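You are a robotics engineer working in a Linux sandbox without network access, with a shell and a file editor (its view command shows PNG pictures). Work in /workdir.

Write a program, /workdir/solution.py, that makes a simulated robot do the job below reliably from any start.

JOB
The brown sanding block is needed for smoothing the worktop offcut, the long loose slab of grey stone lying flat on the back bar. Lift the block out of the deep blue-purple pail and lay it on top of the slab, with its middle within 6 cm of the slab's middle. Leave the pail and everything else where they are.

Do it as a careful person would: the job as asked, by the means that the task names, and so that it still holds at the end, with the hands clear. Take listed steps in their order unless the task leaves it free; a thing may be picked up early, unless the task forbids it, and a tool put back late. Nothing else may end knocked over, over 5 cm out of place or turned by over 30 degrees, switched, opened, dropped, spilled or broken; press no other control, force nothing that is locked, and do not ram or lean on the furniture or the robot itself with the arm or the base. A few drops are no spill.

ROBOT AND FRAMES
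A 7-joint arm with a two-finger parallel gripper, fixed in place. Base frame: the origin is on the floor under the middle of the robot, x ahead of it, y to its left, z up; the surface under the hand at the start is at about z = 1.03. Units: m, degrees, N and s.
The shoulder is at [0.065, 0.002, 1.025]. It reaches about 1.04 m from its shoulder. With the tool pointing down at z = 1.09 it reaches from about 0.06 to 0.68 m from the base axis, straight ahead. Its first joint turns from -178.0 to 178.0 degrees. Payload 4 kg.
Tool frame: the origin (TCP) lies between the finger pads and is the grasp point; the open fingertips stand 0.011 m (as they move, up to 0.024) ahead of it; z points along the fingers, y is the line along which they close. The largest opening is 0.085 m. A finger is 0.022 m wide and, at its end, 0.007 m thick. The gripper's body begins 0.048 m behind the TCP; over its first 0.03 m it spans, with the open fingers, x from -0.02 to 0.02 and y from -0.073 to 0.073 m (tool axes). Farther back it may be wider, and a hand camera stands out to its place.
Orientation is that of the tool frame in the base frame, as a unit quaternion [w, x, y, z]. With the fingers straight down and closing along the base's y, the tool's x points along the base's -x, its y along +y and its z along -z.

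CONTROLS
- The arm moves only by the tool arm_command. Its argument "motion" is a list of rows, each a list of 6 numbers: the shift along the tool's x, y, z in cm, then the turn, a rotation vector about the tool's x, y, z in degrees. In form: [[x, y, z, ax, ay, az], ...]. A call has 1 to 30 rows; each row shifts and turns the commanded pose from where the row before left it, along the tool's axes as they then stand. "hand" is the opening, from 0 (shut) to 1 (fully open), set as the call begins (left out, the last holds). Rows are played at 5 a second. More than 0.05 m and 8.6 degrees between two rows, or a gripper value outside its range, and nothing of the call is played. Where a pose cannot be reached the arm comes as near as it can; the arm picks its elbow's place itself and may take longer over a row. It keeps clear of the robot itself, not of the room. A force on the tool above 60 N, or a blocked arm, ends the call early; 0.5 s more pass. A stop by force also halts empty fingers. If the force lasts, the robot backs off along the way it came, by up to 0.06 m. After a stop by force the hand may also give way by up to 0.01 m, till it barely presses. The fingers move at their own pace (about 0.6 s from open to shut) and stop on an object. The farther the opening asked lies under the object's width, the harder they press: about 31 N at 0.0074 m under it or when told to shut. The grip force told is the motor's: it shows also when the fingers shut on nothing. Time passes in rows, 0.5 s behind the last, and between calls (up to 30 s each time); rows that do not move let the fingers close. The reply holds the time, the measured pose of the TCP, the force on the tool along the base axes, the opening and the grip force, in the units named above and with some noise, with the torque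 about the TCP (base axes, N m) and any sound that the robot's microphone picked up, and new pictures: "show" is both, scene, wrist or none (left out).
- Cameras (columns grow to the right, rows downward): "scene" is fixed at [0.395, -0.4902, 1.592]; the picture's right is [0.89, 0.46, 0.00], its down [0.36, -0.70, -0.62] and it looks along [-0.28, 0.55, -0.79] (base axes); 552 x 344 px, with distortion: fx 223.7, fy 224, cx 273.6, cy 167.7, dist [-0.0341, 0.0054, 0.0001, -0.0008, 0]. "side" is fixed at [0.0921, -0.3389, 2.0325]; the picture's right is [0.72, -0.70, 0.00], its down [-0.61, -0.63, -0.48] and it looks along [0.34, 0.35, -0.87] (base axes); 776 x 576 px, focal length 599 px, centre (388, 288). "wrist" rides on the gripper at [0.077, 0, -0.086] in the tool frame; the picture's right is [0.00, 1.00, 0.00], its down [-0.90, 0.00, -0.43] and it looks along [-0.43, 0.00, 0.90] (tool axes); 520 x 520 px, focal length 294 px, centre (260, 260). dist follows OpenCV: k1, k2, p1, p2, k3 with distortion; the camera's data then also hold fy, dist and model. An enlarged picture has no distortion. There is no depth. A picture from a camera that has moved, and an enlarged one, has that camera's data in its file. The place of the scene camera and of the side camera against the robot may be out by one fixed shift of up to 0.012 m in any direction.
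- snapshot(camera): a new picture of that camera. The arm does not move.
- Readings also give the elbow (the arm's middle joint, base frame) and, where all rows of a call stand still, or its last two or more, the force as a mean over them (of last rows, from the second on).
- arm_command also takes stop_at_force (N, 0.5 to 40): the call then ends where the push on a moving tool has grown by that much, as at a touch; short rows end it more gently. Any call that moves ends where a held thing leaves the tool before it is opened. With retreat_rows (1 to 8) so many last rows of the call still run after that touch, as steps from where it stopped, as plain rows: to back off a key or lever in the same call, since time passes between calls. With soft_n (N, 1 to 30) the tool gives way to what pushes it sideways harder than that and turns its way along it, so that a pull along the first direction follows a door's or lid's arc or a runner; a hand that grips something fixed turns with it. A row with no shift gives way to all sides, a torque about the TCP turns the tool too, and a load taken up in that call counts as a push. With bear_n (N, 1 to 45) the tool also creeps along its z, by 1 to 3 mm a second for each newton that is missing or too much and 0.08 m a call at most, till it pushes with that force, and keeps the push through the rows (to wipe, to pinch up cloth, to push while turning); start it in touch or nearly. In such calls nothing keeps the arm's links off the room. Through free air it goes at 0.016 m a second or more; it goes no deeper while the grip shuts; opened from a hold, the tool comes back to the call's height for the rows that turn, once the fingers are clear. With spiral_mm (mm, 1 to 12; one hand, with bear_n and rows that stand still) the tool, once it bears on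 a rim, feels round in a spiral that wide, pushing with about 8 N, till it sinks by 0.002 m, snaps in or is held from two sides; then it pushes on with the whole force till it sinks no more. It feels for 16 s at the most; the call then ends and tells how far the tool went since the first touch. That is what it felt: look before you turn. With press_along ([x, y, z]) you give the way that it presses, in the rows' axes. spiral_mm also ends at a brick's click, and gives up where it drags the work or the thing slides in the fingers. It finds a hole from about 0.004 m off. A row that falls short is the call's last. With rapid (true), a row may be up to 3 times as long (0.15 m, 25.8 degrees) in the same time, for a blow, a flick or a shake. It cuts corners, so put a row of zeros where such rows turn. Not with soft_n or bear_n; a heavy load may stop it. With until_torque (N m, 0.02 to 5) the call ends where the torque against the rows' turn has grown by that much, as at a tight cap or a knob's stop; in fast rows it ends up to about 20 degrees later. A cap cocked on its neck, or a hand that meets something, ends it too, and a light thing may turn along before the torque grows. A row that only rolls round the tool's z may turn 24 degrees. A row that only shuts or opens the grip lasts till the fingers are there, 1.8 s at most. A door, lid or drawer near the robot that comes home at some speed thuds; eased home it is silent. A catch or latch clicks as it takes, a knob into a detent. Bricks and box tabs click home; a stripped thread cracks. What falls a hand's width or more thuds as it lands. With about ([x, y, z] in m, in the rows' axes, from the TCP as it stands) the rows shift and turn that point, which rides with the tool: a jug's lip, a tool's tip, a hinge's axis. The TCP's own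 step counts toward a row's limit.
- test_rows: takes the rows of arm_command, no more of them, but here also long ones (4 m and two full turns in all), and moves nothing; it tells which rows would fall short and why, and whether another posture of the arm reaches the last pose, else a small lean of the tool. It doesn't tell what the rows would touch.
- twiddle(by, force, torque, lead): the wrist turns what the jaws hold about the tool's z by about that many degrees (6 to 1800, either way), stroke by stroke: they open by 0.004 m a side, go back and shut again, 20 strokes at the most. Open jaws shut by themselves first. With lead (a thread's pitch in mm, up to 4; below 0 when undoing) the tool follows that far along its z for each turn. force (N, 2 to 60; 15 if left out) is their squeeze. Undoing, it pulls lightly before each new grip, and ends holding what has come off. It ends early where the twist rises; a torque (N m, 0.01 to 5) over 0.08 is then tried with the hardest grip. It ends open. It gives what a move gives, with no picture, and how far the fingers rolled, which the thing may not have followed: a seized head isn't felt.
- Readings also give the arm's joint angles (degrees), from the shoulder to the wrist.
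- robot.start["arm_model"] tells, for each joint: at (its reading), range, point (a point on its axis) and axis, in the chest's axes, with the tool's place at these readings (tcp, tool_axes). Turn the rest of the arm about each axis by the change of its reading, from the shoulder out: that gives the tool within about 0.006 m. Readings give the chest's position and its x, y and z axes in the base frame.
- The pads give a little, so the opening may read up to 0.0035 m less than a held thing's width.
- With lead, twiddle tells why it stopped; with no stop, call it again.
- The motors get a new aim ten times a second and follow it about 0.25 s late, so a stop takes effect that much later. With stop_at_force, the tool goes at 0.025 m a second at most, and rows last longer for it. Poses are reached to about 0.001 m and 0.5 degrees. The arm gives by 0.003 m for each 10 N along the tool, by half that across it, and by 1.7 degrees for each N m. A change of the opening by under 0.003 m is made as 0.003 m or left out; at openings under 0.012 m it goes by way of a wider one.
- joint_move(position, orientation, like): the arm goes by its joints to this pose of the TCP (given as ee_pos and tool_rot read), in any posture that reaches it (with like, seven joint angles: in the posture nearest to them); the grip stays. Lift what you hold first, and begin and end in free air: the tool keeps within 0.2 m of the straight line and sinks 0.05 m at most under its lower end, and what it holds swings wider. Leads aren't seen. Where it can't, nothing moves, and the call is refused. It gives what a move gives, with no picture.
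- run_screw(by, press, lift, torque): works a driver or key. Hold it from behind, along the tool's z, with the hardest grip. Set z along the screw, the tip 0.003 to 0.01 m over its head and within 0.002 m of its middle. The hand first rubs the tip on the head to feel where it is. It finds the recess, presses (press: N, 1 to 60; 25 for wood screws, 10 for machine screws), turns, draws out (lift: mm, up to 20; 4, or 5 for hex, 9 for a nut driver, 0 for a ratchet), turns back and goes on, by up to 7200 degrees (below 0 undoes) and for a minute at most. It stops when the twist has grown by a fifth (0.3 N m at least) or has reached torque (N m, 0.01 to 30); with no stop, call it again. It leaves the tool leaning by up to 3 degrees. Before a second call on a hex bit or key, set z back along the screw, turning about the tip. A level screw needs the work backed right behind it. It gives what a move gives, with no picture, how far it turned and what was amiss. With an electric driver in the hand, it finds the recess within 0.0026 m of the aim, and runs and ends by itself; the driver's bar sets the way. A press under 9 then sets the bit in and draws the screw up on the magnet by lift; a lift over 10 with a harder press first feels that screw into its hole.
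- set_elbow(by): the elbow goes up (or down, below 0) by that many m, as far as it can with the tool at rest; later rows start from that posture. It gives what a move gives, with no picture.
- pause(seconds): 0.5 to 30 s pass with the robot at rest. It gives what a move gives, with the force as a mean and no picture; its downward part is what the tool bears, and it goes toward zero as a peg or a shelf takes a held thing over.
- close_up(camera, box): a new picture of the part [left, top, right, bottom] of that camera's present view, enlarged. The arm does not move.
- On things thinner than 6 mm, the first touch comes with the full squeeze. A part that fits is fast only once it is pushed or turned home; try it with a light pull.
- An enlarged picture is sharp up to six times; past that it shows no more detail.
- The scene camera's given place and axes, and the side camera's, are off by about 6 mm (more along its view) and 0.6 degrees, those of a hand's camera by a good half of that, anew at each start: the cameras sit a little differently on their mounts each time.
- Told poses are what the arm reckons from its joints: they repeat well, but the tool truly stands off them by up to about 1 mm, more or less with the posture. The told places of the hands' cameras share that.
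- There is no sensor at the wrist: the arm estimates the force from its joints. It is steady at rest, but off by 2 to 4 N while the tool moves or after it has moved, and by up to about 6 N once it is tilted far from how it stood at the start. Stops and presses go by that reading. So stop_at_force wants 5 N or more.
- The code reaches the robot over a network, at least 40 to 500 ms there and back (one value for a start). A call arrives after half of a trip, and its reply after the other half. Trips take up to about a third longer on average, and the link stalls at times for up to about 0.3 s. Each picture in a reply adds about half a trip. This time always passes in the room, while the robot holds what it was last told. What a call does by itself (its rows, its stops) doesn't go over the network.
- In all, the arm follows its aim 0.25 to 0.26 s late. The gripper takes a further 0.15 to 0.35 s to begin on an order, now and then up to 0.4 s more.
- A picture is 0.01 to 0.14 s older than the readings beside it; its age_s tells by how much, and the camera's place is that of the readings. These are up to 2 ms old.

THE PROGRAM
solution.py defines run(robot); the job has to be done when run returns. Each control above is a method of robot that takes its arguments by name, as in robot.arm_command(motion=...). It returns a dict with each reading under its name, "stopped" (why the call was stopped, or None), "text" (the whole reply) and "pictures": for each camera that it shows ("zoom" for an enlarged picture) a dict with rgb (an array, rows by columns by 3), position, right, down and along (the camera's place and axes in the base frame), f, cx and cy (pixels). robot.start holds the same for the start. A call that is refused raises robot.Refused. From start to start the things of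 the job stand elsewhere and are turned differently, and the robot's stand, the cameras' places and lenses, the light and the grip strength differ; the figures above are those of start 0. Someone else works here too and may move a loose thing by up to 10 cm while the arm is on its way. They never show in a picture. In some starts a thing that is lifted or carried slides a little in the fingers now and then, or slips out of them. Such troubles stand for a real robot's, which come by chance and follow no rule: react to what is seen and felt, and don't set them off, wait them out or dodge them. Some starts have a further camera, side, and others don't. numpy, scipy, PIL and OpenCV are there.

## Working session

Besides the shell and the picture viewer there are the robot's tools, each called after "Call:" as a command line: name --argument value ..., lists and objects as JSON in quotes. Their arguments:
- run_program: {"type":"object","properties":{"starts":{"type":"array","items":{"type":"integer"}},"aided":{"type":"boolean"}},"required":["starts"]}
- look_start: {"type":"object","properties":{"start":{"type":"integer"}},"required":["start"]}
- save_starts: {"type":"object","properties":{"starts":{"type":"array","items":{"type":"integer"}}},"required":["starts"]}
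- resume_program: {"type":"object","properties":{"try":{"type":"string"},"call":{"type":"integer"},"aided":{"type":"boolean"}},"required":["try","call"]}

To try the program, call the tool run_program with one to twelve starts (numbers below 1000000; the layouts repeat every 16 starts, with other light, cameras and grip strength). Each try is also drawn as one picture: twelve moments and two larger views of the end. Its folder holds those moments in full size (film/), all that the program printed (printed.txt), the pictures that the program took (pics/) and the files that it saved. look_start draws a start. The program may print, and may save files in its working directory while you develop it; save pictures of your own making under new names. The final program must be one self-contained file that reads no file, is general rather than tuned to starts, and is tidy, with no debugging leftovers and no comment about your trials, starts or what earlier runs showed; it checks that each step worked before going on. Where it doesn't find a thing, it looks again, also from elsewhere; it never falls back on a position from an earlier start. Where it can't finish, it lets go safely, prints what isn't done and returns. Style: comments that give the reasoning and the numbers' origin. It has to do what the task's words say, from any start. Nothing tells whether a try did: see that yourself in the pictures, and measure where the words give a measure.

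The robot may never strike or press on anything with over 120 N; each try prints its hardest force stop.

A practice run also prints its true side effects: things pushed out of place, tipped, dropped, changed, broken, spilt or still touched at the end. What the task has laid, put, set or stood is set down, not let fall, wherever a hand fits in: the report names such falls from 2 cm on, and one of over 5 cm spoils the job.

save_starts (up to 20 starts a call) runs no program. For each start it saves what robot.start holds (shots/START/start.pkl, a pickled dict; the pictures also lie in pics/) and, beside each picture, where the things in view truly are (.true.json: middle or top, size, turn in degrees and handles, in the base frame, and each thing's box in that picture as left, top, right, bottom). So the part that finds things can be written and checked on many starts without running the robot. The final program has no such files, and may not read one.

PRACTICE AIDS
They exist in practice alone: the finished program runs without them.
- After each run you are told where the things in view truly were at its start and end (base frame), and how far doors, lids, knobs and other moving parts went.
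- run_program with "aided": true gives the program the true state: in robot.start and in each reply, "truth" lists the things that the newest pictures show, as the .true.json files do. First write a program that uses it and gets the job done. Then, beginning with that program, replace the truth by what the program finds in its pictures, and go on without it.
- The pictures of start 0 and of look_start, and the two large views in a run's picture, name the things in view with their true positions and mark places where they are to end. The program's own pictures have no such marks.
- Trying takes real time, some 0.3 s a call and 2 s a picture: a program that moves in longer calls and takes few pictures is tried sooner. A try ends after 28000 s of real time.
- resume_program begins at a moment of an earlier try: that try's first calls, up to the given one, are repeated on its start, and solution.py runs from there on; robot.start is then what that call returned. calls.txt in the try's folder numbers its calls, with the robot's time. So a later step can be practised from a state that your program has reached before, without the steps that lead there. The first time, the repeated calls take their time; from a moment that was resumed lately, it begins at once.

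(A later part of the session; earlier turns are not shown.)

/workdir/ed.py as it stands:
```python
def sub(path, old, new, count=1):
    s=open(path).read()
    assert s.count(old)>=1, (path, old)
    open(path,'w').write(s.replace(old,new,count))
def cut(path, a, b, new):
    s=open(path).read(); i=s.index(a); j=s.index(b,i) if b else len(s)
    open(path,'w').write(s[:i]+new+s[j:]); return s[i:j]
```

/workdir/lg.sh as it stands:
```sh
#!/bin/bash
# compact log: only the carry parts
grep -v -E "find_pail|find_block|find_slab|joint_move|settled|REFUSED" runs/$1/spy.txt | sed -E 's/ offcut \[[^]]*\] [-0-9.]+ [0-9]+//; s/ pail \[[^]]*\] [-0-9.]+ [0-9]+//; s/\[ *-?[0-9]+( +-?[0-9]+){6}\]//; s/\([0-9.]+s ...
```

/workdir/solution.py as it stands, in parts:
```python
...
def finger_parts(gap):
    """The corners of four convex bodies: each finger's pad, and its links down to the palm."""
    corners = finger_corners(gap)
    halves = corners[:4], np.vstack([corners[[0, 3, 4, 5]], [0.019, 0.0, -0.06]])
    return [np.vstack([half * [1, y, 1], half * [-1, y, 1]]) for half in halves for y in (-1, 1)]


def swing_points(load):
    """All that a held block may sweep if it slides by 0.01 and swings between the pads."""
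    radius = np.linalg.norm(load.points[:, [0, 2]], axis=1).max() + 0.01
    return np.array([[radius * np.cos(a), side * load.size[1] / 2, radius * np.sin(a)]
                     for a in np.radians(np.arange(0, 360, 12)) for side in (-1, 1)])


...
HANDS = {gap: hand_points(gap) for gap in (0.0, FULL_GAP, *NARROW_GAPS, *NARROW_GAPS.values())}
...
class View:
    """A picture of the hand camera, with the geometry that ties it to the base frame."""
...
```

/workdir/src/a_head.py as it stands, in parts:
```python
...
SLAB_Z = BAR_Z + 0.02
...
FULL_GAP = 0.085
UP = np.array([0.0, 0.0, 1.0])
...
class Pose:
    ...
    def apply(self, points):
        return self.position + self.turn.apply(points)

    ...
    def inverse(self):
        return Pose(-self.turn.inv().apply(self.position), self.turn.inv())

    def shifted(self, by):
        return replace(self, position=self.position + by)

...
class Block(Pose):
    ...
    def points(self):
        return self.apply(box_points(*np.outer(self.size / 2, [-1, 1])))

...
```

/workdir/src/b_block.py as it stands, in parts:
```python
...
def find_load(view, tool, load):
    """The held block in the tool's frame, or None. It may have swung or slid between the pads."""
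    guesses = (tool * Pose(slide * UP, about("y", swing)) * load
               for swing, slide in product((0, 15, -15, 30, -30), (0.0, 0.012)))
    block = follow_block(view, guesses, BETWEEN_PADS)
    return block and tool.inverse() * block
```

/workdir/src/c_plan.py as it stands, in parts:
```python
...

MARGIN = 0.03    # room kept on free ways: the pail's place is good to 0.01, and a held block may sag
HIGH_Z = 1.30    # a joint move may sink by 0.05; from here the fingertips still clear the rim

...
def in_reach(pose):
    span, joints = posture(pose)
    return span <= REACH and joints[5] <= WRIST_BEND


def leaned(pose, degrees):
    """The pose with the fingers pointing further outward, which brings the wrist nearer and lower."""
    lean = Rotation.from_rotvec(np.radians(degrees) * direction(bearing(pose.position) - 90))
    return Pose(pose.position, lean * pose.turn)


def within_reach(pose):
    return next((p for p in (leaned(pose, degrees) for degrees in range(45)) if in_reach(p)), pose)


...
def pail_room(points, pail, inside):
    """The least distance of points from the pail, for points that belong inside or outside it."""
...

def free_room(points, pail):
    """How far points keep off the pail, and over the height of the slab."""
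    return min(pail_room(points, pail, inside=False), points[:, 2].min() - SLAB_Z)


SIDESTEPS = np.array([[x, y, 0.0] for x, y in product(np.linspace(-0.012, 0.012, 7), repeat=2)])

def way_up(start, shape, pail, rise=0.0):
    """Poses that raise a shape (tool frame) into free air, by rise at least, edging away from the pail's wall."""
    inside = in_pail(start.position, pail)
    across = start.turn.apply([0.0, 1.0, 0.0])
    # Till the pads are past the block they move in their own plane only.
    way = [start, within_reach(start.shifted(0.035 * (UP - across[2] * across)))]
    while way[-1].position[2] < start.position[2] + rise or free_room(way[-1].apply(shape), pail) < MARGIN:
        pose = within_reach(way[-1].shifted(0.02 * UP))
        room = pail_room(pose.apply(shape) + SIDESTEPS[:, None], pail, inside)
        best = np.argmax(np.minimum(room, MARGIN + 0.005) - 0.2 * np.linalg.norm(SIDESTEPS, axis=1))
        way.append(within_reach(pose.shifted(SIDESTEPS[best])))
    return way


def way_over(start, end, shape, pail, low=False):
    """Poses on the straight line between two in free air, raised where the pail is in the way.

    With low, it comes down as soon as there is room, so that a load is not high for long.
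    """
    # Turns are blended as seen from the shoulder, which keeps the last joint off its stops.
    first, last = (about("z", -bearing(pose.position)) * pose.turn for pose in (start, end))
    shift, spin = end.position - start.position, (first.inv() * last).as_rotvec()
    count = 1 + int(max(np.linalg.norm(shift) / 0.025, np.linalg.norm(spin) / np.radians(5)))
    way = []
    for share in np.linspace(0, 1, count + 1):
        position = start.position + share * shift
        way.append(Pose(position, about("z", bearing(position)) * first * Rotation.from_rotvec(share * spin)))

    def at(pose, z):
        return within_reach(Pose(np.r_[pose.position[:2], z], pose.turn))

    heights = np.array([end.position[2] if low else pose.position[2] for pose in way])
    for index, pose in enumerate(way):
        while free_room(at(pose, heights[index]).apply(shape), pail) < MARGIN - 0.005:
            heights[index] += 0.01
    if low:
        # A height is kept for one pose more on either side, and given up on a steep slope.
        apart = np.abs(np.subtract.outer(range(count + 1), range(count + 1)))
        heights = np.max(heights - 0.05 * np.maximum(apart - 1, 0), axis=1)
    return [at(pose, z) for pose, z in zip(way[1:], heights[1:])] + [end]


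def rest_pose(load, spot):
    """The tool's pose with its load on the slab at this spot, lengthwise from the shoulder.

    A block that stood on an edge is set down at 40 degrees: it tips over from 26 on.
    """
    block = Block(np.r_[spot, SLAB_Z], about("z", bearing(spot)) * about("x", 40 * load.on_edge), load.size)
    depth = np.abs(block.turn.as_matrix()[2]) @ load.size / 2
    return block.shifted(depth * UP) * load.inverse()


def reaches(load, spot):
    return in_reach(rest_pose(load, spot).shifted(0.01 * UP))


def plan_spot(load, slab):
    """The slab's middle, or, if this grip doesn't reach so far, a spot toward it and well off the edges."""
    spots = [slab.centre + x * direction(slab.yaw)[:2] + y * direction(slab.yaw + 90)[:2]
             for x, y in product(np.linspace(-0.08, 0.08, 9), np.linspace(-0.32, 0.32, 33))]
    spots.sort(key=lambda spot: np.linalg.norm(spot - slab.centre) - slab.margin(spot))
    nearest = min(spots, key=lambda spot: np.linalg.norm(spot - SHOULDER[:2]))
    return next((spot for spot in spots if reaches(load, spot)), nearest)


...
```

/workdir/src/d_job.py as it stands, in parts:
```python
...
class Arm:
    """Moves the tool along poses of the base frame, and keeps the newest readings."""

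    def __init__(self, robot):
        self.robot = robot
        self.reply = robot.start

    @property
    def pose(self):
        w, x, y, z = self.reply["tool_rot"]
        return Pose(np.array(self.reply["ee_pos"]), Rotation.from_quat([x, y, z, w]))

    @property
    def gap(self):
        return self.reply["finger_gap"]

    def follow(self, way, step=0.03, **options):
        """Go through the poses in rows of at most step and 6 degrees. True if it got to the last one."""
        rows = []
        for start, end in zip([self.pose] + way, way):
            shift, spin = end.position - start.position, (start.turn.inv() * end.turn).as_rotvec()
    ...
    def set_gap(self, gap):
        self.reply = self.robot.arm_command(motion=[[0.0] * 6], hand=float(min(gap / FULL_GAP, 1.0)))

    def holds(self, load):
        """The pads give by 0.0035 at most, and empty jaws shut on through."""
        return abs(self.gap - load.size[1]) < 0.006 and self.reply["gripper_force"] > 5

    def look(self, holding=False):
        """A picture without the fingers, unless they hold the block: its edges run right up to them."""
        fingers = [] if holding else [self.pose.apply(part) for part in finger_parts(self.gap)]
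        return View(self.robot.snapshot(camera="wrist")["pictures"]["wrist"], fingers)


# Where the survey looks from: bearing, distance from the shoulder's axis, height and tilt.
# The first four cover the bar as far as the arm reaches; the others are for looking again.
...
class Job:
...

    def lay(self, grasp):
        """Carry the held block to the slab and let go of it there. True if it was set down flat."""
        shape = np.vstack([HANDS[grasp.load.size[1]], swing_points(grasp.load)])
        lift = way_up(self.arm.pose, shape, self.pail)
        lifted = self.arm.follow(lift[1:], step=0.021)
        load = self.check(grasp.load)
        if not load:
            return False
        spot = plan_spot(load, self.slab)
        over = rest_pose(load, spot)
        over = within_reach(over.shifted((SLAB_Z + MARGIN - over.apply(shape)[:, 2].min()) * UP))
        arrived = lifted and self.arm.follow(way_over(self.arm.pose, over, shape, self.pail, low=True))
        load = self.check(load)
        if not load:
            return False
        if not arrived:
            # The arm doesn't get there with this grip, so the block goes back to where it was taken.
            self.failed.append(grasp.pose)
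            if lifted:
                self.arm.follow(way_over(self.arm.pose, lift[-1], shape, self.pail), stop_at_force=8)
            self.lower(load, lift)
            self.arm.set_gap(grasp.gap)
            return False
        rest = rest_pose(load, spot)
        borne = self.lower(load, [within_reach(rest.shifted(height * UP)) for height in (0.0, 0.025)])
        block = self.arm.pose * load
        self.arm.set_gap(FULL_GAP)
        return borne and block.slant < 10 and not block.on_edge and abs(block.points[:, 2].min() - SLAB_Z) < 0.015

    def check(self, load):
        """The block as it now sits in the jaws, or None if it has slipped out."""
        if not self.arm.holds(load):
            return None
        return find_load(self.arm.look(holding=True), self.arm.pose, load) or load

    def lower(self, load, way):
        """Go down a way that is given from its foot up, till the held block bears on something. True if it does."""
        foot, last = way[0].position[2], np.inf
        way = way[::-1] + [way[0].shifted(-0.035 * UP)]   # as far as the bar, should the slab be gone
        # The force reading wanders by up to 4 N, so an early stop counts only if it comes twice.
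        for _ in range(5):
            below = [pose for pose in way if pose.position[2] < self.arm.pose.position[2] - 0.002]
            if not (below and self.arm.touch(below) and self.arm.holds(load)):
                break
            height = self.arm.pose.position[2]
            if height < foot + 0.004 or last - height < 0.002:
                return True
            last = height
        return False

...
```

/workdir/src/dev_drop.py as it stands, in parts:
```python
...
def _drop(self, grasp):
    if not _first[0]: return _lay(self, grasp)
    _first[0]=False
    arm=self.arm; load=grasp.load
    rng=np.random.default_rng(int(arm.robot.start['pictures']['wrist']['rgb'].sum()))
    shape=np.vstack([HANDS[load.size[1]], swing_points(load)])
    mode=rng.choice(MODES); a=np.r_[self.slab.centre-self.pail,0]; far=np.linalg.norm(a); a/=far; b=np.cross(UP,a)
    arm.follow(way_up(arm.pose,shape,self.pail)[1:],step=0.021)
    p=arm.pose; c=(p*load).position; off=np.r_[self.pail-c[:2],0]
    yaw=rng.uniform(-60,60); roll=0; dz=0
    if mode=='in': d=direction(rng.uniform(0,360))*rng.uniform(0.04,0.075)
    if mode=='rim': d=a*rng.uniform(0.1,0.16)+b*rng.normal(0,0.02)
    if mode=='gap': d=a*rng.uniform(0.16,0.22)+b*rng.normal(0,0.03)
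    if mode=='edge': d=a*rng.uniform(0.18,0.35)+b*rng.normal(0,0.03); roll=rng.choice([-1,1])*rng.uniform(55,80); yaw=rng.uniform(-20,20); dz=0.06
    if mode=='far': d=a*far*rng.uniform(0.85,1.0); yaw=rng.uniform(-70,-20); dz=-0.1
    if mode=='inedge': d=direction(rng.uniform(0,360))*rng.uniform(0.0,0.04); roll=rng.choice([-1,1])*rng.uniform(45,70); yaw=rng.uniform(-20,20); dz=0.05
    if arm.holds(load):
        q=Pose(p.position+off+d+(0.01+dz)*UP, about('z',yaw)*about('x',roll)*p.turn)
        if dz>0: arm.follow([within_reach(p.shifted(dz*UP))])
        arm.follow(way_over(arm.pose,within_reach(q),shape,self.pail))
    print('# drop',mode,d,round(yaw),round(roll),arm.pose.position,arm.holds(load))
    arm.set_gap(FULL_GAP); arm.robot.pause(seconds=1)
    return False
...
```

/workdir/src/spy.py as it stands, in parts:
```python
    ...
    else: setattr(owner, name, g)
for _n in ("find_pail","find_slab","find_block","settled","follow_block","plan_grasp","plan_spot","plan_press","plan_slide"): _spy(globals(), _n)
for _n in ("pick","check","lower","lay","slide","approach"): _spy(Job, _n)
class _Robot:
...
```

```bash
cd /workdir && for s in 44; do echo "== $s"; ./lg.sh 010_start$s 190 | grep -v -E "follow_block" | tail -n 66; done
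```

```text
== 44
70 ac 1 {'hand': 0.0} t 154.4 [0.5934, -0.0817, 1.0581]  F [-0.6, -0.5, -1.0] gap 0.062 29.0 
   pick -> True 
71 ac 14 {} t 158.0 [0.5894, -0.0678, 1.3125]  F [0.4, -0.8, -3.8] gap 0.062 28.8 
72 snapshot block [0.592, -0.068, 1.304] 21.0 10
   check -> Block([ 0.    -0.006  0.014] yaw 1 slant 169.8 h 0.03) 
   plan_spot -> [0.637 0.346] 
73 ac 23 {} t 163.5 [0.637, 0.3389, 1.1501]  F [-1.2, 0.6, -2.6] gap 0.062 28.7 
74 snapshot block [0.639, 0.339, 1.136] 32.0 6
   check -> Block([-0.001 -0.005  0.018] yaw 1 slant 169.2 h 0.03) 
75 ac 30 {'saf': 6} t 170.1 [0.6387, 0.3417, 1.0802]  F [-0.2, -0.5, -0.9] gap 0.062 28.3 STOP stopped in row 28: the force on the tool changed by as much as was asked; t
   lower -> True 
76 ac 1 {'hand': 1.0} t 171.4 [0.6378, 0.3411, 1.0793]  F [-0.1, 0.6, 0.1] gap 0.0848 0.1 
   lay -> True 
# found Block([0.635 0.345 1.065] yaw 31 slant 0.0 h 0.03) true ([0.638, 0.34, 1.065], 32.0, 0)
   plan_grasp -> Grasp(Pose([0.632 0.343 1.073] z [ 0.551  0.331 -0.766] x [0.657 0.394 0.643]) gap 0.085 merit 0.0415 sound True load Block([-0.002  0.     0.009] yaw 0 slant 140.0 h 0.03))
   pick -> True 
99 ac 5 {} t 216.3 [0.6314, 0.3429, 1.1689]  F [0.0, 0.2, -2.1] gap 0.062 28.2 
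100 snapshot block [0.637, 0.345, 1.159] 32.0 0
   check -> Block([-0.005 -0.005  0.016] yaw 1 slant 144.8 h 0.03) 
   plan_spot -> [0.673 0.507] 
101 ac 8 {} t 218.5 [0.6688, 0.4895, 1.1517]  F [1.9, 0.4, -1.1] gap 0.0508 1.2 STOP stopped in row 7: the held thing left the tool; the commanded pose is now t
   check -> None 
   lay -> False 
# found Block([0.658 0.451 1.065] yaw 36 slant 0.0 h 0.03) true ([0.662, 0.447, 1.065], 37.0, 0)
   plan_grasp -> Grasp(Pose([0.655 0.449 1.073] z [ 0.518  0.381 -0.766] x [0.617 0.454 0.643]) gap 0.085 merit 0.0415 sound True load Block([-0.002  0.     0.009] yaw 0 slant 140.0 h 0.03))
   pick -> True 
124 ac 5 {} t 263.5 [0.6543, 0.4504, 1.1669]  F [0.3, 2.1, -1.6] gap 0.062 28.2 
125 snapshot block [0.659, 0.453, 1.159] 37.0 0
   check -> Block([-0.005 -0.005  0.016] yaw -0 slant 150.7 h 0.03) 
   plan_spot -> [0.673 0.487] 
126 ac 3 {} t 265.2 [0.6727, 0.4809, 1.1542]  F [-0.4, 0.1, -1.5] gap 0.062 29.5 
127 snapshot block [0.678, 0.483, 1.145] 38.0 5
   check -> Block([-0.005 -0.004  0.017] yaw -1 slant 151.1 h 0.03) 
128 ac 30 {'saf': 6} t 266.8 [0.6733, 0.4812, 1.1445]  F [0.1, 1.2, -1.1] gap 0.0096 2.2 STOP stopped in row 4: the held thing left the tool; the commanded pose is now t
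   lower -> False 
129 ac 1 {'hand': 1.0} t 268.5 [0.6735, 0.4813, 1.1445]  F [-0.2, 1.3, -1.3] gap 0.0852 0.1 
   lay -> False 
# found Block([0.672 0.485 1.065] yaw 36 slant 0.0 h 0.03) true ([0.677, 0.482, 1.065], 37.0, 0)
   plan_grasp -> Grasp(Pose([0.669 0.483 1.073] z [ 0.519  0.379 -0.766] x [0.619 0.452 0.643]) gap 0.085 merit 0.0415 sound True load Block([-0.002  0.     0.009] yaw -0 slant 140.0 h 0.03)
   pick -> True 
152 ac 5 {} t 313.7 [0.6688, 0.4835, 1.1677]  F [1.4, 1.6, -0.8] gap 0.062 29.3 
153 snapshot block [0.676, 0.487, 1.147] 36.0 14
   check -> Block([-0.009 -0.005  0.024] yaw 0 slant 154.8 h 0.03) 
   plan_spot -> [0.654 0.467] 
154 ac 3 {} t 315.2 [0.6557, 0.461, 1.1535]  F [1.2, -0.3, -2.0] gap 0.062 28.8 
155 snapshot block [0.659, 0.463, 1.13] 39.0 5
   check -> Block([-0.009 -0.006  0.024] yaw 0 slant 153.0 h 0.03) 
156 ac 30 {'saf': 6} t 321.3 [0.6549, 0.4607, 1.0904]  F [-0.2, 1.2, -2.2] gap 0.062 28.3 STOP stopped in row 26: the force on the tool changed by as much as was asked; t
   lower -> True 
157 ac 1 {'hand': 1.0} t 322.6 [0.6548, 0.4608, 1.0907]  F [0.0, 1.1, -1.8] gap 0.0848 0.1 
   lay -> True 
# found Block([0.652 0.465 1.065] yaw 38 slant 0.0 h 0.03) true ([0.657, 0.462, 1.065], 38.0, 0)
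   plan_grasp -> Grasp(Pose([0.649 0.463 1.073] z [ 0.509  0.393 -0.766] x [0.606 0.469 0.643]) gap 0.085 merit 0.0415 sound True load Block([-0.002 -0.     0.009] yaw -0 slant 140.0 h 0.03)
   pick -> True 
180 ac 5 {} t 365.1 [0.6499, 0.4629, 1.1677]  F [-0.2, 2.6, -1.0] gap 0.062 28.9 
181 snapshot block [0.655, 0.466, 1.16] 38.0 0
   check -> Block([-0.005 -0.005  0.017] yaw 0 slant 150.4 h 0.03) 
   plan_spot -> [0.673 0.487] 
182 ac 3 {} t 366.7 [0.6725, 0.4816, 1.1542]  F [2.2, 1.5, -1.0] gap 0.062 28.5 
183 snapshot block [0.678, 0.484, 1.145] 38.0 6
   check -> Block([-0.005 -0.005  0.018] yaw 0 slant 150.8 h 0.03) 
184 ac 30 {'saf': 6} t 373.3 [0.6725, 0.4813, 1.0839]  F [-0.6, 1.0, -2.0] gap 0.062 28.6 STOP stopped in row 29: the force on the tool changed by as much as was asked; t
   lower -> True 
185 ac 1 {'hand': 1.0} t 374.7 [0.6722, 0.4811, 1.0832]  F [0.6, 2.4, -2.9] gap 0.0848 0.1 
   lay -> True 
# found Block([0.67  0.485 1.065] yaw 38 slant 0.0 h 0.03) true ([0.674, 0.482, 1.065], 38.0, 0)
```

```bash
cd /workdir && python3 - <<'E'
exec(open('/workdir/ed.py').read())
P='/workdir/src/c_plan.py'; D='/workdir/src/d_job.py'
cut(P,'def free_room','SIDESTEPS =','')
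sub(P,'free_room(way[-1].apply(shape), pail) < MARGIN','pail_room(way[-1].apply(shape), pail, False) < MARGIN')
sub(P,'free_room(at(pose, heights[index]).apply(shape), pail) < MARGIN - 0.005','pail_room(at(pose, heights[index]).apply(shape), pail, False) < MARGIN - 0.005')
sub(P,'''MARGIN = 0.03    # room kept on free ways: the pail's place is good to 0.01, and a held block may sag
''','''MARGIN = 0.03    # room kept from the pail on free ways: its place is good to 0.01, and rows cut corners
HOVER = 0.04     # the carried block over the slab: room for a slide of 0.02 and a swing of 20 degrees
''')
sub(P,'''def reaches(load, spot):
    return in_reach(rest_pose(load, spot).shifted(0.01 * UP))
''','''def reaches(load, spot, lean=0.0):
    return in_reach(leaned(rest_pose(load, spot).shifted(0.01 * UP), lean))
''')
sub(P,'''    return next((spot for spot in spots if reaches(load, spot)), nearest)''','''    # A block that comes down 5 degrees out of level turns flat in the jaws as it meets the slab.
    return next((spot for spot in spots if reaches(load, spot, lean=5)), nearest)''')
cut(D,'    def lay(self','    def lower','''    def lay(self, grasp):
        """Carry the held block to the slab and let go of it there. True if it was set down flat."""
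        at_first = self.arm.see_load(grasp.load) or grasp.load

        def check():
            """The block in the jaws, or None. Going by the change since the first look cancels the camera's error."""
            if not self.arm.holds(grasp.load):
                return None
            return (self.arm.see_load(at_first) or at_first) * at_first.inverse() * grasp.load

        shape = np.vstack([HANDS[grasp.load.size[1]], swing_points(grasp.load)])
        lift = way_up(self.arm.pose, shape, self.pail, rise=SLAB_Z + HOVER - (self.arm.pose * grasp.load).underside)
        lifted = self.arm.follow(lift[1:], step=0.021)
        load = check()
        if not load:
            return False
        spot = plan_spot(load, self.slab)
        over = within_reach(rest_pose(load, spot).shifted(HOVER * UP))
        arrived = lifted and self.arm.follow(way_over(self.arm.pose, over, shape, self.pail, low=True))
        load = check()
        if not load:
            return False
        if not arrived:
            # The arm doesn't get there with this grip, so the block goes back to where it was taken.
            self.failed.append(grasp.pose)
            if lifted:
                self.arm.follow(way_over(self.arm.pose, lift[-1], shape, self.pail), stop_at_force=8)
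            self.lower(load, lift)
            self.arm.set_gap(grasp.gap)
            return False
        borne = self.lower(load, [within_reach(rest_pose(load, spot).shifted(height * UP)) for height in (0.0, 0.02)])
        block = self.arm.pose * load
        self.arm.set_gap(FULL_GAP)
        return borne and block.slant < 10 and not block.on_edge and abs(block.underside - SLAB_Z) < 0.015

''')
cut(D,'    def look(self','# Where the survey','''    def look(self):
        fingers = [self.pose.apply(part) for part in finger_parts(self.gap)]
        return View(self.robot.snapshot(camera="wrist")["pictures"]["wrist"], fingers)

    def see_load(self, guess):
        """The held block in the tool's frame, or None. Its edges run right up to the fingers, so none is masked."""
        return find_load(View(self.robot.snapshot(camera="wrist")["pictures"]["wrist"], []), self.pose, guess)


''')
sub('/workdir/src/a_head.py','''    @property
    def slant''','''    @property
    def underside(self):
        return self.points[:, 2].min()

    @property
    def slant''')
sub('/workdir/src/b_block.py','block.points[:, 2].min()','block.underside')
sub(P,'''    depth = np.abs(block.turn.as_matrix()[2]) @ load.size / 2
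    return block.shifted(depth * UP) * load.inverse()''','''    depth = np.abs(block.turn.as_matrix()[2]) @ load.size / 2
    return block.shifted(depth * UP) * load.inverse()''')
sub('/workdir/src/spy.py','"check",','')
sub('/workdir/src/spy.py','"plan_spot"','"plan_spot","find_load"')
sub('/workdir/src/dev_drop.py',"d=a*far*rng.uniform(0.85,1.0)","d=a*far*rng.uniform(0.85,1.0)+0.08*b")
E
./build.sh spy.py && grep -n "free_room" solution.py; python3 -m pyflakes solution.py 2>&1 | head
```

```text
python3.13: No module named pyflakes
```

Call:
run_program --starts '[44,53,54,55,56,57,58,59,60,61,62,63]' --aided true

```text
start 44: the program ran to its end; ended at 229 s after 117 calls; force stops 0; side effects: none; picture: runs/011_start44/film.png
truly, at the start (base frame, m): sanding block middle [0.59, -0.072, 1.049], turned 0.0 degrees; worktop offcut middle [0.682, 0.508, 1.04], turned 1.0 degrees
truly, at the end (base frame, m): sanding block middle [0.673, 0.506, 1.065], turned 41.0 degrees; worktop offcut middle [0.682, 0.508, 1.04], turned 1.0 degrees
Done: the block lies on the slab, 0.5 cm from its middle.

start 53: the program ran to its end; ended at 221 s after 115 calls; force stops 0; side effects: none; picture: runs/011_start53/film.png
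truly, at the start (base frame, m): sanding block middle [0.49, -0.147, 1.049], turned 0.0 degrees; worktop offcut middle [0.53, 0.453, 1.04], turned 0.0 degrees
truly, at the end (base frame, m): sanding block middle [0.526, 0.453, 1.065], turned 44.0 degrees; worktop offcut middle [0.53, 0.453, 1.04], turned 0.0 degrees
Done: the block lies on the slab, 0.5 cm from its middle.

start 54: the program ran to its end; ended at 228 s after 112 calls; force stops 0; side effects: none; picture: runs/011_start54/film.png
truly, at the start (base frame, m): sanding block middle [0.59, -0.064, 1.049], turned 0.0 degrees; worktop offcut middle [0.548, 0.703, 1.04], turned -175.0 degrees; purple pail middle [0.59, -0.064, 1.12], turned 0.0 degrees
truly, at the end (base frame, m): sanding block middle [0.542, 0.709, 1.065], turned 56.0 degrees; worktop offcut middle [0.548, 0.703, 1.04], turned -175.0 degrees
Done: the block lies on the slab, 0.7 cm from its middle.

start 55: the program ran to its end; ended at 181 s after 94 calls; force stops 0; side effects: none; picture: runs/011_start55/film.png
truly, at the start (base frame, m): sanding block middle [0.54, -0.167, 1.049], turned 0.0 degrees; worktop offcut middle [0.607, 0.478, 1.04], turned -3.0 degrees
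truly, at the end (base frame, m): sanding block middle [0.61, 0.483, 1.065], turned 42.0 degrees; worktop offcut middle [0.607, 0.478, 1.04], turned -3.0 degrees
Done: the block lies on the slab, 0.4 cm from its middle.

start 56: the program ran to its end; ended at 146 s after 75 calls; force stops 0; side effects: none; picture: runs/011_start56/film.png
truly, at the start (base frame, m): sanding block middle [0.59, -0.183, 1.049], turned 0.0 degrees; worktop offcut middle [0.59, 0.553, 1.04], turned -13.0 degrees
truly, at the end (base frame, m): sanding block middle [0.589, 0.548, 1.065], turned 46.0 degrees; worktop offcut middle [0.59, 0.553, 1.04], turned -13.0 degrees
Done: the block lies on the slab, 0.6 cm from its middle.

start 57: the program ran to its end; ended at 136 s after 61 calls; force stops 0; side effects: none; picture: runs/011_start57/film.png
truly, at the start (base frame, m): sanding block middle [0.482, -0.23, 1.049], turned 0.0 degrees; worktop offcut middle [0.58, 0.342, 1.04], turned -5.0 degrees
truly, at the end (base frame, m): sanding block middle [0.571, 0.337, 1.065], turned 33.0 degrees; worktop offcut middle [0.58, 0.342, 1.04], turned -5.0 degrees
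Done: the block lies on the slab, 0.9 cm from its middle.

start 58: the program ran to its end; ended at 284 s after 137 calls; force stops 0; side effects: none; picture: runs/011_start58/film.png
truly, at the start (base frame, m): sanding block middle [0.59, -0.24, 1.049], turned 0.0 degrees; worktop offcut middle [0.63, 0.36, 1.04], turned 0.0 degrees
truly, at the end (base frame, m): sanding block middle [0.626, 0.357, 1.065], turned 32.0 degrees; worktop offcut middle [0.63, 0.36, 1.04], turned 0.0 degrees
Done: the block lies on the slab, 0.6 cm from its middle.

start 59: the program ran to its end; ended at 103 s after 45 calls; force stops 0; side effects: none; picture: runs/011_start59/film.png
truly, at the start (base frame, m): sanding block middle [0.489, -0.28, 1.049], turned 0.0 degrees; worktop offcut middle [0.502, 0.321, 1.04], turned -3.0 degrees
truly, at the end (base frame, m): sanding block middle [0.496, 0.32, 1.065], turned 37.0 degrees; worktop offcut middle [0.502, 0.321, 1.04], turned -3.0 degrees
Done: the block lies on the slab, 0.8 cm from its middle.

start 60: the program ran to its end; ended at 219 s after 110 calls; force stops 0; side effects: none; picture: runs/011_start60/film.png
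truly, at the start (base frame, m): sanding block middle [0.59, -0.072, 1.049], turned 0.0 degrees; worktop offcut middle [0.682, 0.508, 1.04], turned 1.0 degrees; purple pail middle [0.59, -0.072, 1.12], turned 0.0 degrees
truly, at the end (base frame, m): sanding block middle [0.674, 0.502, 1.065], turned 40.0 degrees; worktop offcut middle [0.682, 0.508, 1.04], turned 1.0 degrees
Done: the block lies on the slab, 0.6 cm from its middle.

start 61: the program ran to its end; ended at 151 s after 73 calls; force stops 0; side effects: none; picture: runs/011_start61/film.png
truly, at the start (base frame, m): sanding block middle [0.49, -0.208, 1.049], turned 0.0 degrees; worktop offcut middle [0.509, 0.443, 1.04], turned -172.0 degrees
truly, at the end (base frame, m): sanding block middle [0.512, 0.436, 1.065], turned 44.0 degrees; worktop offcut middle [0.509, 0.443, 1.04], turned -172.0 degrees
Done: the block lies on the slab, 0.3 cm from its middle.

start 62: the program ran to its end; ended at 125 s after 62 calls; force stops 0; side effects: none; picture: runs/011_start62/film.png
truly, at the start (base frame, m): sanding block middle [0.54, -0.246, 1.049], turned 0.0 degrees; worktop offcut middle [0.501, 0.329, 1.04], turned -6.0 degrees; purple pail middle [0.54, -0.246, 1.12], turned 0.0 degrees
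truly, at the end (base frame, m): sanding block middle [0.5, 0.325, 1.065], turned 37.0 degrees; worktop offcut middle [0.501, 0.329, 1.04], turned -6.0 degrees
Done: the block lies on the slab, 0.6 cm from its middle.

start 63: the program ran to its end; ended at 255 s after 109 calls; force stops 0; side effects: none; picture: runs/011_start63/film.png
truly, at the start (base frame, m): sanding block middle [0.54, -0.214, 1.049], turned 0.0 degrees; worktop offcut middle [0.58, 0.386, 1.04], turned 0.0 degrees
truly, at the end (base frame, m): sanding block middle [0.58, 0.386, 1.065], turned 37.0 degrees; worktop offcut middle [0.58, 0.386, 1.04], turned 0.0 degrees
Done: the block lies on the slab, 0.3 cm from its middle.
```

```bash
cd /workdir && ls && ls src && cat build.sh 2>/dev/null || cat src/build.sh; wc -l src/*.py
```

```text
base.py
build.sh
data.py
ed.py
hand.py
lg.sh
mm.py
mont.py
my
old
pics
rl.py
runs
shots
solution.py
src
start0
summ.py
t_b.py
t_load.py
t_load2.py
t_p.py
t_pail.py
t_plan.py
t_plan2.py
t_plan3.py
t_slab.py
t_slab2.py
t_v.py
t_v2.py
t_v3.py
viz.py
a_hand.py
a_head.py
b_block.py
b_see.py
c_plan.py
d_job.py
dev_drag.py
dev_drop.py
spy.py
#!/bin/bash
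cd /workdir/src
cat a_head.py a_hand.py b_see.py b_block.py c_plan.py d_job.py "$@" > ../solution.py
   62 src/a_hand.py
  131 src/a_head.py
  145 src/b_block.py
  129 src/b_see.py
  241 src/c_plan.py
  264 src/d_job.py
   15 src/dev_drag.py
   36 src/dev_drop.py
   43 src/spy.py
 1066 total
```

```bash
cd /workdir && cat src/a_head.py src/a_hand.py src/b_see.py
```

```text
"""Lift the sanding block out of the pail and lay it on the middle of the stone slab.

The job runs in rounds. Each round finds pail, slab and block afresh with the hand camera,
takes the block from wherever it lies and sets it down on the slab. The job is done when a
round finds the block lying flat at the slab's middle, where the round before set it down.
A slip, a thing that was moved, and a middle that only a second, more slanted grip can
reach are thus all dealt with in the same way: by one more round. Where the block lies too
tight for the fingers, a round slides it into the open instead.

Lengths are in m and angles in degrees, in the base frame unless another is named.
"""
from dataclasses import dataclass, replace
from itertools import product

import cv2
import numpy as np
from scipy.optimize import least_squares
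from scipy.spatial.transform import Rotation

# The things' own sizes. Where they stand is always taken from the pictures.
BAR_Z = 1.03                                  # the surface under the hand
SLAB_SIZE = np.array([0.34, 0.84])
SLAB_Z = BAR_Z + 0.02
BLOCK_SIZE = np.array([0.11, 0.062, 0.03])
RIM_Z = BAR_Z + 0.18
PAIL_FLOOR_Z = BAR_Z + 0.004
PAIL_RADII = (0.11, 0.13)                     # outside, at the foot and at the rim
PAIL_WALL = 0.009                             # the wall, and what it may lack of being round

# The arm, as its model gives it.
SHOULDER = np.array([0.06, 0.0, 1.025])
UPPER_ARM, FOREARM, WRIST_TO_TCP = 0.421, 0.314, 0.31
REACH = 0.718                                 # shoulder to wrist, with the elbow still bent by 25 degrees
WRIST_BEND = 112.0                            # some degrees short of the joint's stop
FULL_GAP = 0.085
UP = np.array([0.0, 0.0, 1.0])


def direction(degrees):
    return np.array([np.cos(np.radians(degrees)), np.sin(np.radians(degrees)), 0.0])


def bearing(point):
    """The way a point lies from the shoulder, seen from above."""
    return np.degrees(np.arctan2(point[1] - SHOULDER[1], point[0] - SHOULDER[0]))


def wrap(degrees):
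    return (degrees + 180.0) % 360.0 - 180.0


def about(axis, degrees):
    return Rotation.from_euler(axis, degrees, degrees=True)


def tool_turn(heading, tilt):
    """Fingers down with the camera on the heading's side, then tilted to point that way."""
    return about("z", heading) * about("x", 180) * about("y", tilt)


@dataclass
class Pose:
    position: np.ndarray
    turn: Rotation

    def apply(self, points):
        return self.position + self.turn.apply(points)

    def __mul__(self, other):
        return replace(other, position=self.apply(other.position), turn=self.turn * other.turn)

    def inverse(self):
        return Pose(-self.turn.inv().apply(self.position), self.turn.inv())

    def shifted(self, by):
        return replace(self, position=self.position + by)

    def near(self, other, distance, degrees):
        return (np.linalg.norm(self.position - other.position) < distance
                and (self.turn.inv() * other.turn).magnitude() < np.radians(degrees))


@dataclass
class Block(Pose):
    """The block's middle and axes: z stands on its upper face, y runs across that face."""
    size: np.ndarray

    @property
    def points(self):
        return self.apply(box_points(*np.outer(self.size / 2, [-1, 1])))

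    @property
    def underside(self):
        return self.points[:, 2].min()

    @property
    def slant(self):
        return np.degrees(np.arccos(np.clip(self.turn.apply(UP)[2], -1, 1)))

    @property
    def on_edge(self):
        return self.size[2] > BLOCK_SIZE[2]

    def level_on(self, ground):
        length = self.turn.apply([1.0, 0.0, 0.0])
        return Block(np.r_[self.position[:2], ground + self.size[2] / 2],
                     about("z", np.degrees(np.arctan2(length[1], length[0]))), self.size)


@dataclass
class Slab:
    centre: np.ndarray
    yaw: float

    def margin(self, points):
        """How far points lie inside the slab's outline; below 0 outside it."""
        axes = np.array([direction(self.yaw)[:2], direction(self.yaw + 90)[:2]])
        return np.min(SLAB_SIZE / 2 - np.abs((points[..., :2] - self.centre) @ axes.T), axis=-1)


def in_pail(point, pail):
    return np.linalg.norm(point[:2] - pail) < PAIL_RADII[1] - PAIL_WALL


def ground_under(block, pail, slab):
    """The height of what bears the block's middle. Near the slab's edge, the block's own height decides."""
    if in_pail(block.position, pail):
        return PAIL_FLOOR_Z
    margin, underside = slab.margin(block.position), block.position[2] - block.size[2] / 2
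    on_slab = margin > 0 if abs(margin) > 0.025 else underside > (BAR_Z + SLAB_Z) / 2
    return SLAB_Z if on_slab else BAR_Z


# ---------------------------------------------------------------- the hand's shape, in the tool's frame

def box_points(x, y, z):
    """Points at most 0.015 apart along the edges of the box that spans these three ranges."""
    axes = [np.linspace(a, b, int(np.ceil((b - a) / 0.015)) + 1) for a, b in (x, y, z)]
    grid = np.stack(np.meshgrid(*axes), -1).reshape(-1, 3)
    on_face = np.isclose(grid, grid.min(0)) | np.isclose(grid, grid.max(0))
    return grid[on_face.sum(1) >= 2]


def tube_points(radius, z):
    return np.array([radius * direction(a) + h * UP for a in range(0, 360, 30) for h in np.arange(*z, 0.015)])


# What stands behind the fingers, as measured in pictures of the hand.
WRIST_POINTS = np.vstack([
    box_points((0.058, 0.106), (-0.022, 0.022), (-0.116, -0.077)),    # hand camera
    box_points((0.04, 0.08), (-0.047, 0.047), (-0.185, -0.135)),      # the housing above it
    box_points((-0.06, -0.035), (-0.02, 0.02), (-0.135, -0.085)),     # the box on the other side
    tube_points(0.042, (-0.24, -0.075)),                              # the gripper's body
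    tube_points(0.06, (-0.37, -0.24)),                                # the arm's last links
])


def tip_length(gap):
    """How far the fingertips stand ahead of the TCP: they advance on an arc as they close."""
    return np.interp(gap, (0.0, 0.03, 0.062, 0.074, FULL_GAP), (0.024, 0.023, 0.0185, 0.015, 0.011))


def finger_corners(gap):
    """Half width, y and z round one finger: the pad's root and tip, up its back, the knuckle, the link's root."""
    pad, tip = gap / 2, tip_length(gap)
    return np.array([[0.011, pad, tip - 0.037], [0.011, pad, tip], [0.011, pad + 0.008, tip],
                     [0.011, pad + 0.009, tip - 0.026], [0.019, pad + 0.031, tip - 0.048], [0.019, 0.069, -0.09]])


def hand_points(gap):
    """Points on the outline of the hand, with the jaws this far apart."""
    corners = finger_corners(gap)
    finger = np.vstack([np.linspace(a, b, 4) for a, b in zip(corners[1:], corners[2:])])
    return np.vstack([finger * [x, y, 1] for x in (-1, 1) for y in (-1, 1)] + [WRIST_POINTS])


def finger_parts(gap):
    """The corners of four convex bodies: each finger's pad, and its links down to the palm."""
    corners = finger_corners(gap)
    halves = corners[:4], np.vstack([corners[[0, 3, 4, 5]], [0.019, 0.0, -0.06]])
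    return [np.vstack([half * [1, y, 1], half * [-1, y, 1]]) for half in halves for y in (-1, 1)]


def swing_points(load):
    """All that a held block may sweep if it slides by 0.01 and swings between the pads."""
    radius = np.linalg.norm(load.points[:, [0, 2]], axis=1).max() + 0.01
    return np.array([[radius * np.cos(a), side * load.size[1] / 2, radius * np.sin(a)]
                     for a in np.radians(np.arange(0, 360, 12)) for side in (-1, 1)])


# The narrow opening leaves 0.006 on either side of the block, twice a close view's error.
NARROW_GAPS = {width: width + 0.012 for width in BLOCK_SIZE[1:]}
HANDS = {gap: hand_points(gap) for gap in (0.0, FULL_GAP, *NARROW_GAPS, *NARROW_GAPS.values())}


# ---------------------------------------------------------------- seeing

class View:
    """A picture of the hand camera, with the geometry that ties it to the base frame."""

    def __init__(self, picture, fingers):
        self.rgb = picture["rgb"]
        self.origin = np.array(picture["position"])
        self.axes = np.array([picture["right"], picture["down"], picture["along"]])
        self.focal = picture["f"]
        self.middle = np.array([picture["cx"], picture["cy"]])
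        # Differences of logarithms depend neither on the brightness nor on the colour cast.
        self.log = np.log(cv2.GaussianBlur(self.rgb.astype(np.float32), (0, 0), 0.8) + 8.0)
        # The palm fills the picture's foot. The fingers are swelled by the camera's error, 8 pixels.
        hidden = np.zeros(self.rgb.shape[:2], np.uint8)
        for part in fingers:
            hidden |= self.cover(part)
        self.free = cv2.dilate(hidden, disc(8)) == 0
        self.free[round(self.middle[1] + 0.6 * self.focal):] = False

    def project(self, points):
        local = (points - self.origin) @ self.axes.T
        return self.middle + self.focal * local[..., :2] / np.maximum(local[..., 2:], 1e-3)

    def cover(self, corners):
        """The pixels that a convex body covers."""
        outline = cv2.convexHull(np.clip(self.project(corners), -1e4, 1e4).astype(np.float32))
        return filled(self.rgb.shape[:2], outline)

    def on_level(self, pixels, z):
        rays = (np.asarray(pixels) - self.middle) / self.focal @ self.axes[:2] + self.axes[2]
        return self.origin + rays * (z - self.origin[2]) / np.minimum(rays[..., 2:], -1e-3)

    def level_grid(self, z, cell):
        """Points that cover a level square of 1.2 m round the picture's free part."""
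        steps = np.arange(-round(0.6 / cell), round(0.6 / cell) + 1) * cell
        middle = self.on_level(self.middle - [0, 0.2 * self.focal], z)
        return middle + np.stack(np.meshgrid(steps, steps, [0.0], indexing="ij"), -1)[:, :, 0]


def sample(image, pixels):
    pixels = pixels.astype(np.float32)
    return cv2.remap(image.astype(np.float32), pixels[..., 0], pixels[..., 1], cv2.INTER_LINEAR)


def disc(radius):
    return cv2.getStructuringElement(cv2.MORPH_ELLIPSE, (2 * radius + 1,) * 2)


def filled(shape, polygon):
    return cv2.fillPoly(np.zeros(shape, np.uint8), [np.round(polygon).astype(np.int32)], 1) > 0


def find_pail(view):
    """The pail's middle and a score: the share of a rim-sized ring that is purple inside only."""
    cell = 0.003
    points = view.level_grid(RIM_Z, cell)
    pixels = view.project(points)
    purple = sample(view.log @ np.float32([0.4, -1.4, 1.0]), pixels)   # blue and some red, against green
    purple[sample(view.free, pixels) < 0.99] = np.nan
    border = int(PAIL_RADII[1] / cell) + 4
    width = len(points) - 2 * border

    def at(radius, angle):
        x, y = np.round(radius / cell * direction(angle)[:2]).astype(int) + border
        return purple[x:x + width, y:y + width]

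    angles = range(0, 360, 5)
    rises = (at(PAIL_RADII[1] - 0.005, a) - at(PAIL_RADII[1] + 0.006, a) for a in angles)
    score = sum(np.nan_to_num(np.clip(rise / 0.25, -1, 1)) for rise in rises) / len(angles)
    return points[border:-border, border:-border][score >= score.max() - 0.03].mean(0)[:2], score.max()


def beside_pail(view, pail):
    """The part of a picture that neither the hand nor the pail covers."""
    ring = np.array([direction(a) for a in range(0, 360, 6)])
    points = np.vstack([np.r_[pail, z] + radius * ring for z, radius in zip((BAR_Z, RIM_Z), PAIL_RADII)])
    free = view.free & ~view.cover(points)
    return cv2.erode(free.astype(np.uint8), disc(4), borderType=cv2.BORDER_CONSTANT, borderValue=0)


def slab_scores(views, usable, yaw):
    """For each place on the bar, how well a slab turned by yaw fits there.

    Slab and bar are much the same grey, so the slab is told by its outline: all four sides
    show as straight edges at the height of its top, and no edge crosses the top itself.
    """
    cell = 0.004
    half = np.round(SLAB_SIZE / 2 / cell).astype(int)
    # The slab's middle is sought over all that the arm reaches, 0.5 by 0.75 each way.
    xs, ys = (np.arange(-n, n + 1) * cell for n in half + np.round(np.array([0.5, 0.75]) / cell).astype(int))
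    flat = np.stack(np.meshgrid(xs, ys, [0.0], indexing="ij"), -1)[:, :, 0]
    points = [0.55, 0.3, SLAB_Z] + flat @ about("z", yaw).as_matrix().T
    edges, looks = np.zeros((2,) + flat.shape[:2], np.float32), np.zeros(flat.shape[:2], np.float32)
    for view, mask in zip(views, usable):
        pixels = view.project(points)
        image, seen = sample(view.log, pixels), sample(mask, pixels) > 0.99
        looks += seen
        for axis, stretch in enumerate(((15, 1), (1, 15))):
            # Taken over 6 cm of its length, the stone's mottle stays under about 1 % a cell.
            step = cv2.blur(np.gradient(image, axis=axis) * seen[..., None], stretch)
            edges[axis] += np.clip((np.abs(step).max(-1) - 0.012) / 0.02, 0, 1) * seen
    edges /= np.maximum(looks, 1)
    long_side = cv2.blur(cv2.dilate(edges[0], np.ones((3, 1))), (2 * half[1] - 5, 1))
    short_side = cv2.blur(cv2.dilate(edges[1], np.ones((1, 3))), (1, 2 * half[0] - 5))
    # The block may lie on the top, so the busiest square of 0.2 is left out of the count.
    top, square = 2 * half - 15, 49
    busiest = cv2.dilate(cv2.blur(edges.sum(0), (square, square)), np.ones(top - square + 1))
    within = cv2.blur(edges.sum(0), (top[1], top[0])) - busiest * square**2 / top.prod()

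    def at(image, x=0, y=0):
        return image[half[0] + x:image.shape[0] - half[0] + x, half[1] + y:image.shape[1] - half[1] + y]

    sides = at(long_side, x=-half[0]) + at(long_side, x=half[0]) + at(short_side, y=-half[1]) + at(short_side, y=half[1])
    return at(points)[..., :2], sides / 4 - 2 * at(within)


def find_slab(views, pail):
    """The slab, or None unless one place fits well and clearly better than any other."""
    usable = [beside_pail(view, pail) for view in views]
    # The slab is twice as long as the bar is deep, so it lies roughly along it.
    fits = [(*slab_scores(views, usable, yaw), yaw) for yaw in np.arange(-30.0, 30.1, 1.5)]
    places, scores, yaw = max(fits, key=lambda fit: fit[1].max())
    centre = places[np.unravel_index(scores.argmax(), scores.shape)]
    rival = max(s[np.linalg.norm(p - centre, axis=-1) > 0.04].max() for p, s, _ in fits)
    # Four whole sides score about 0.8; a place that shares two long edges with them, 0.5.
    return Slab(centre, yaw) if scores.max() > max(0.55, rival + 0.08) else None
```

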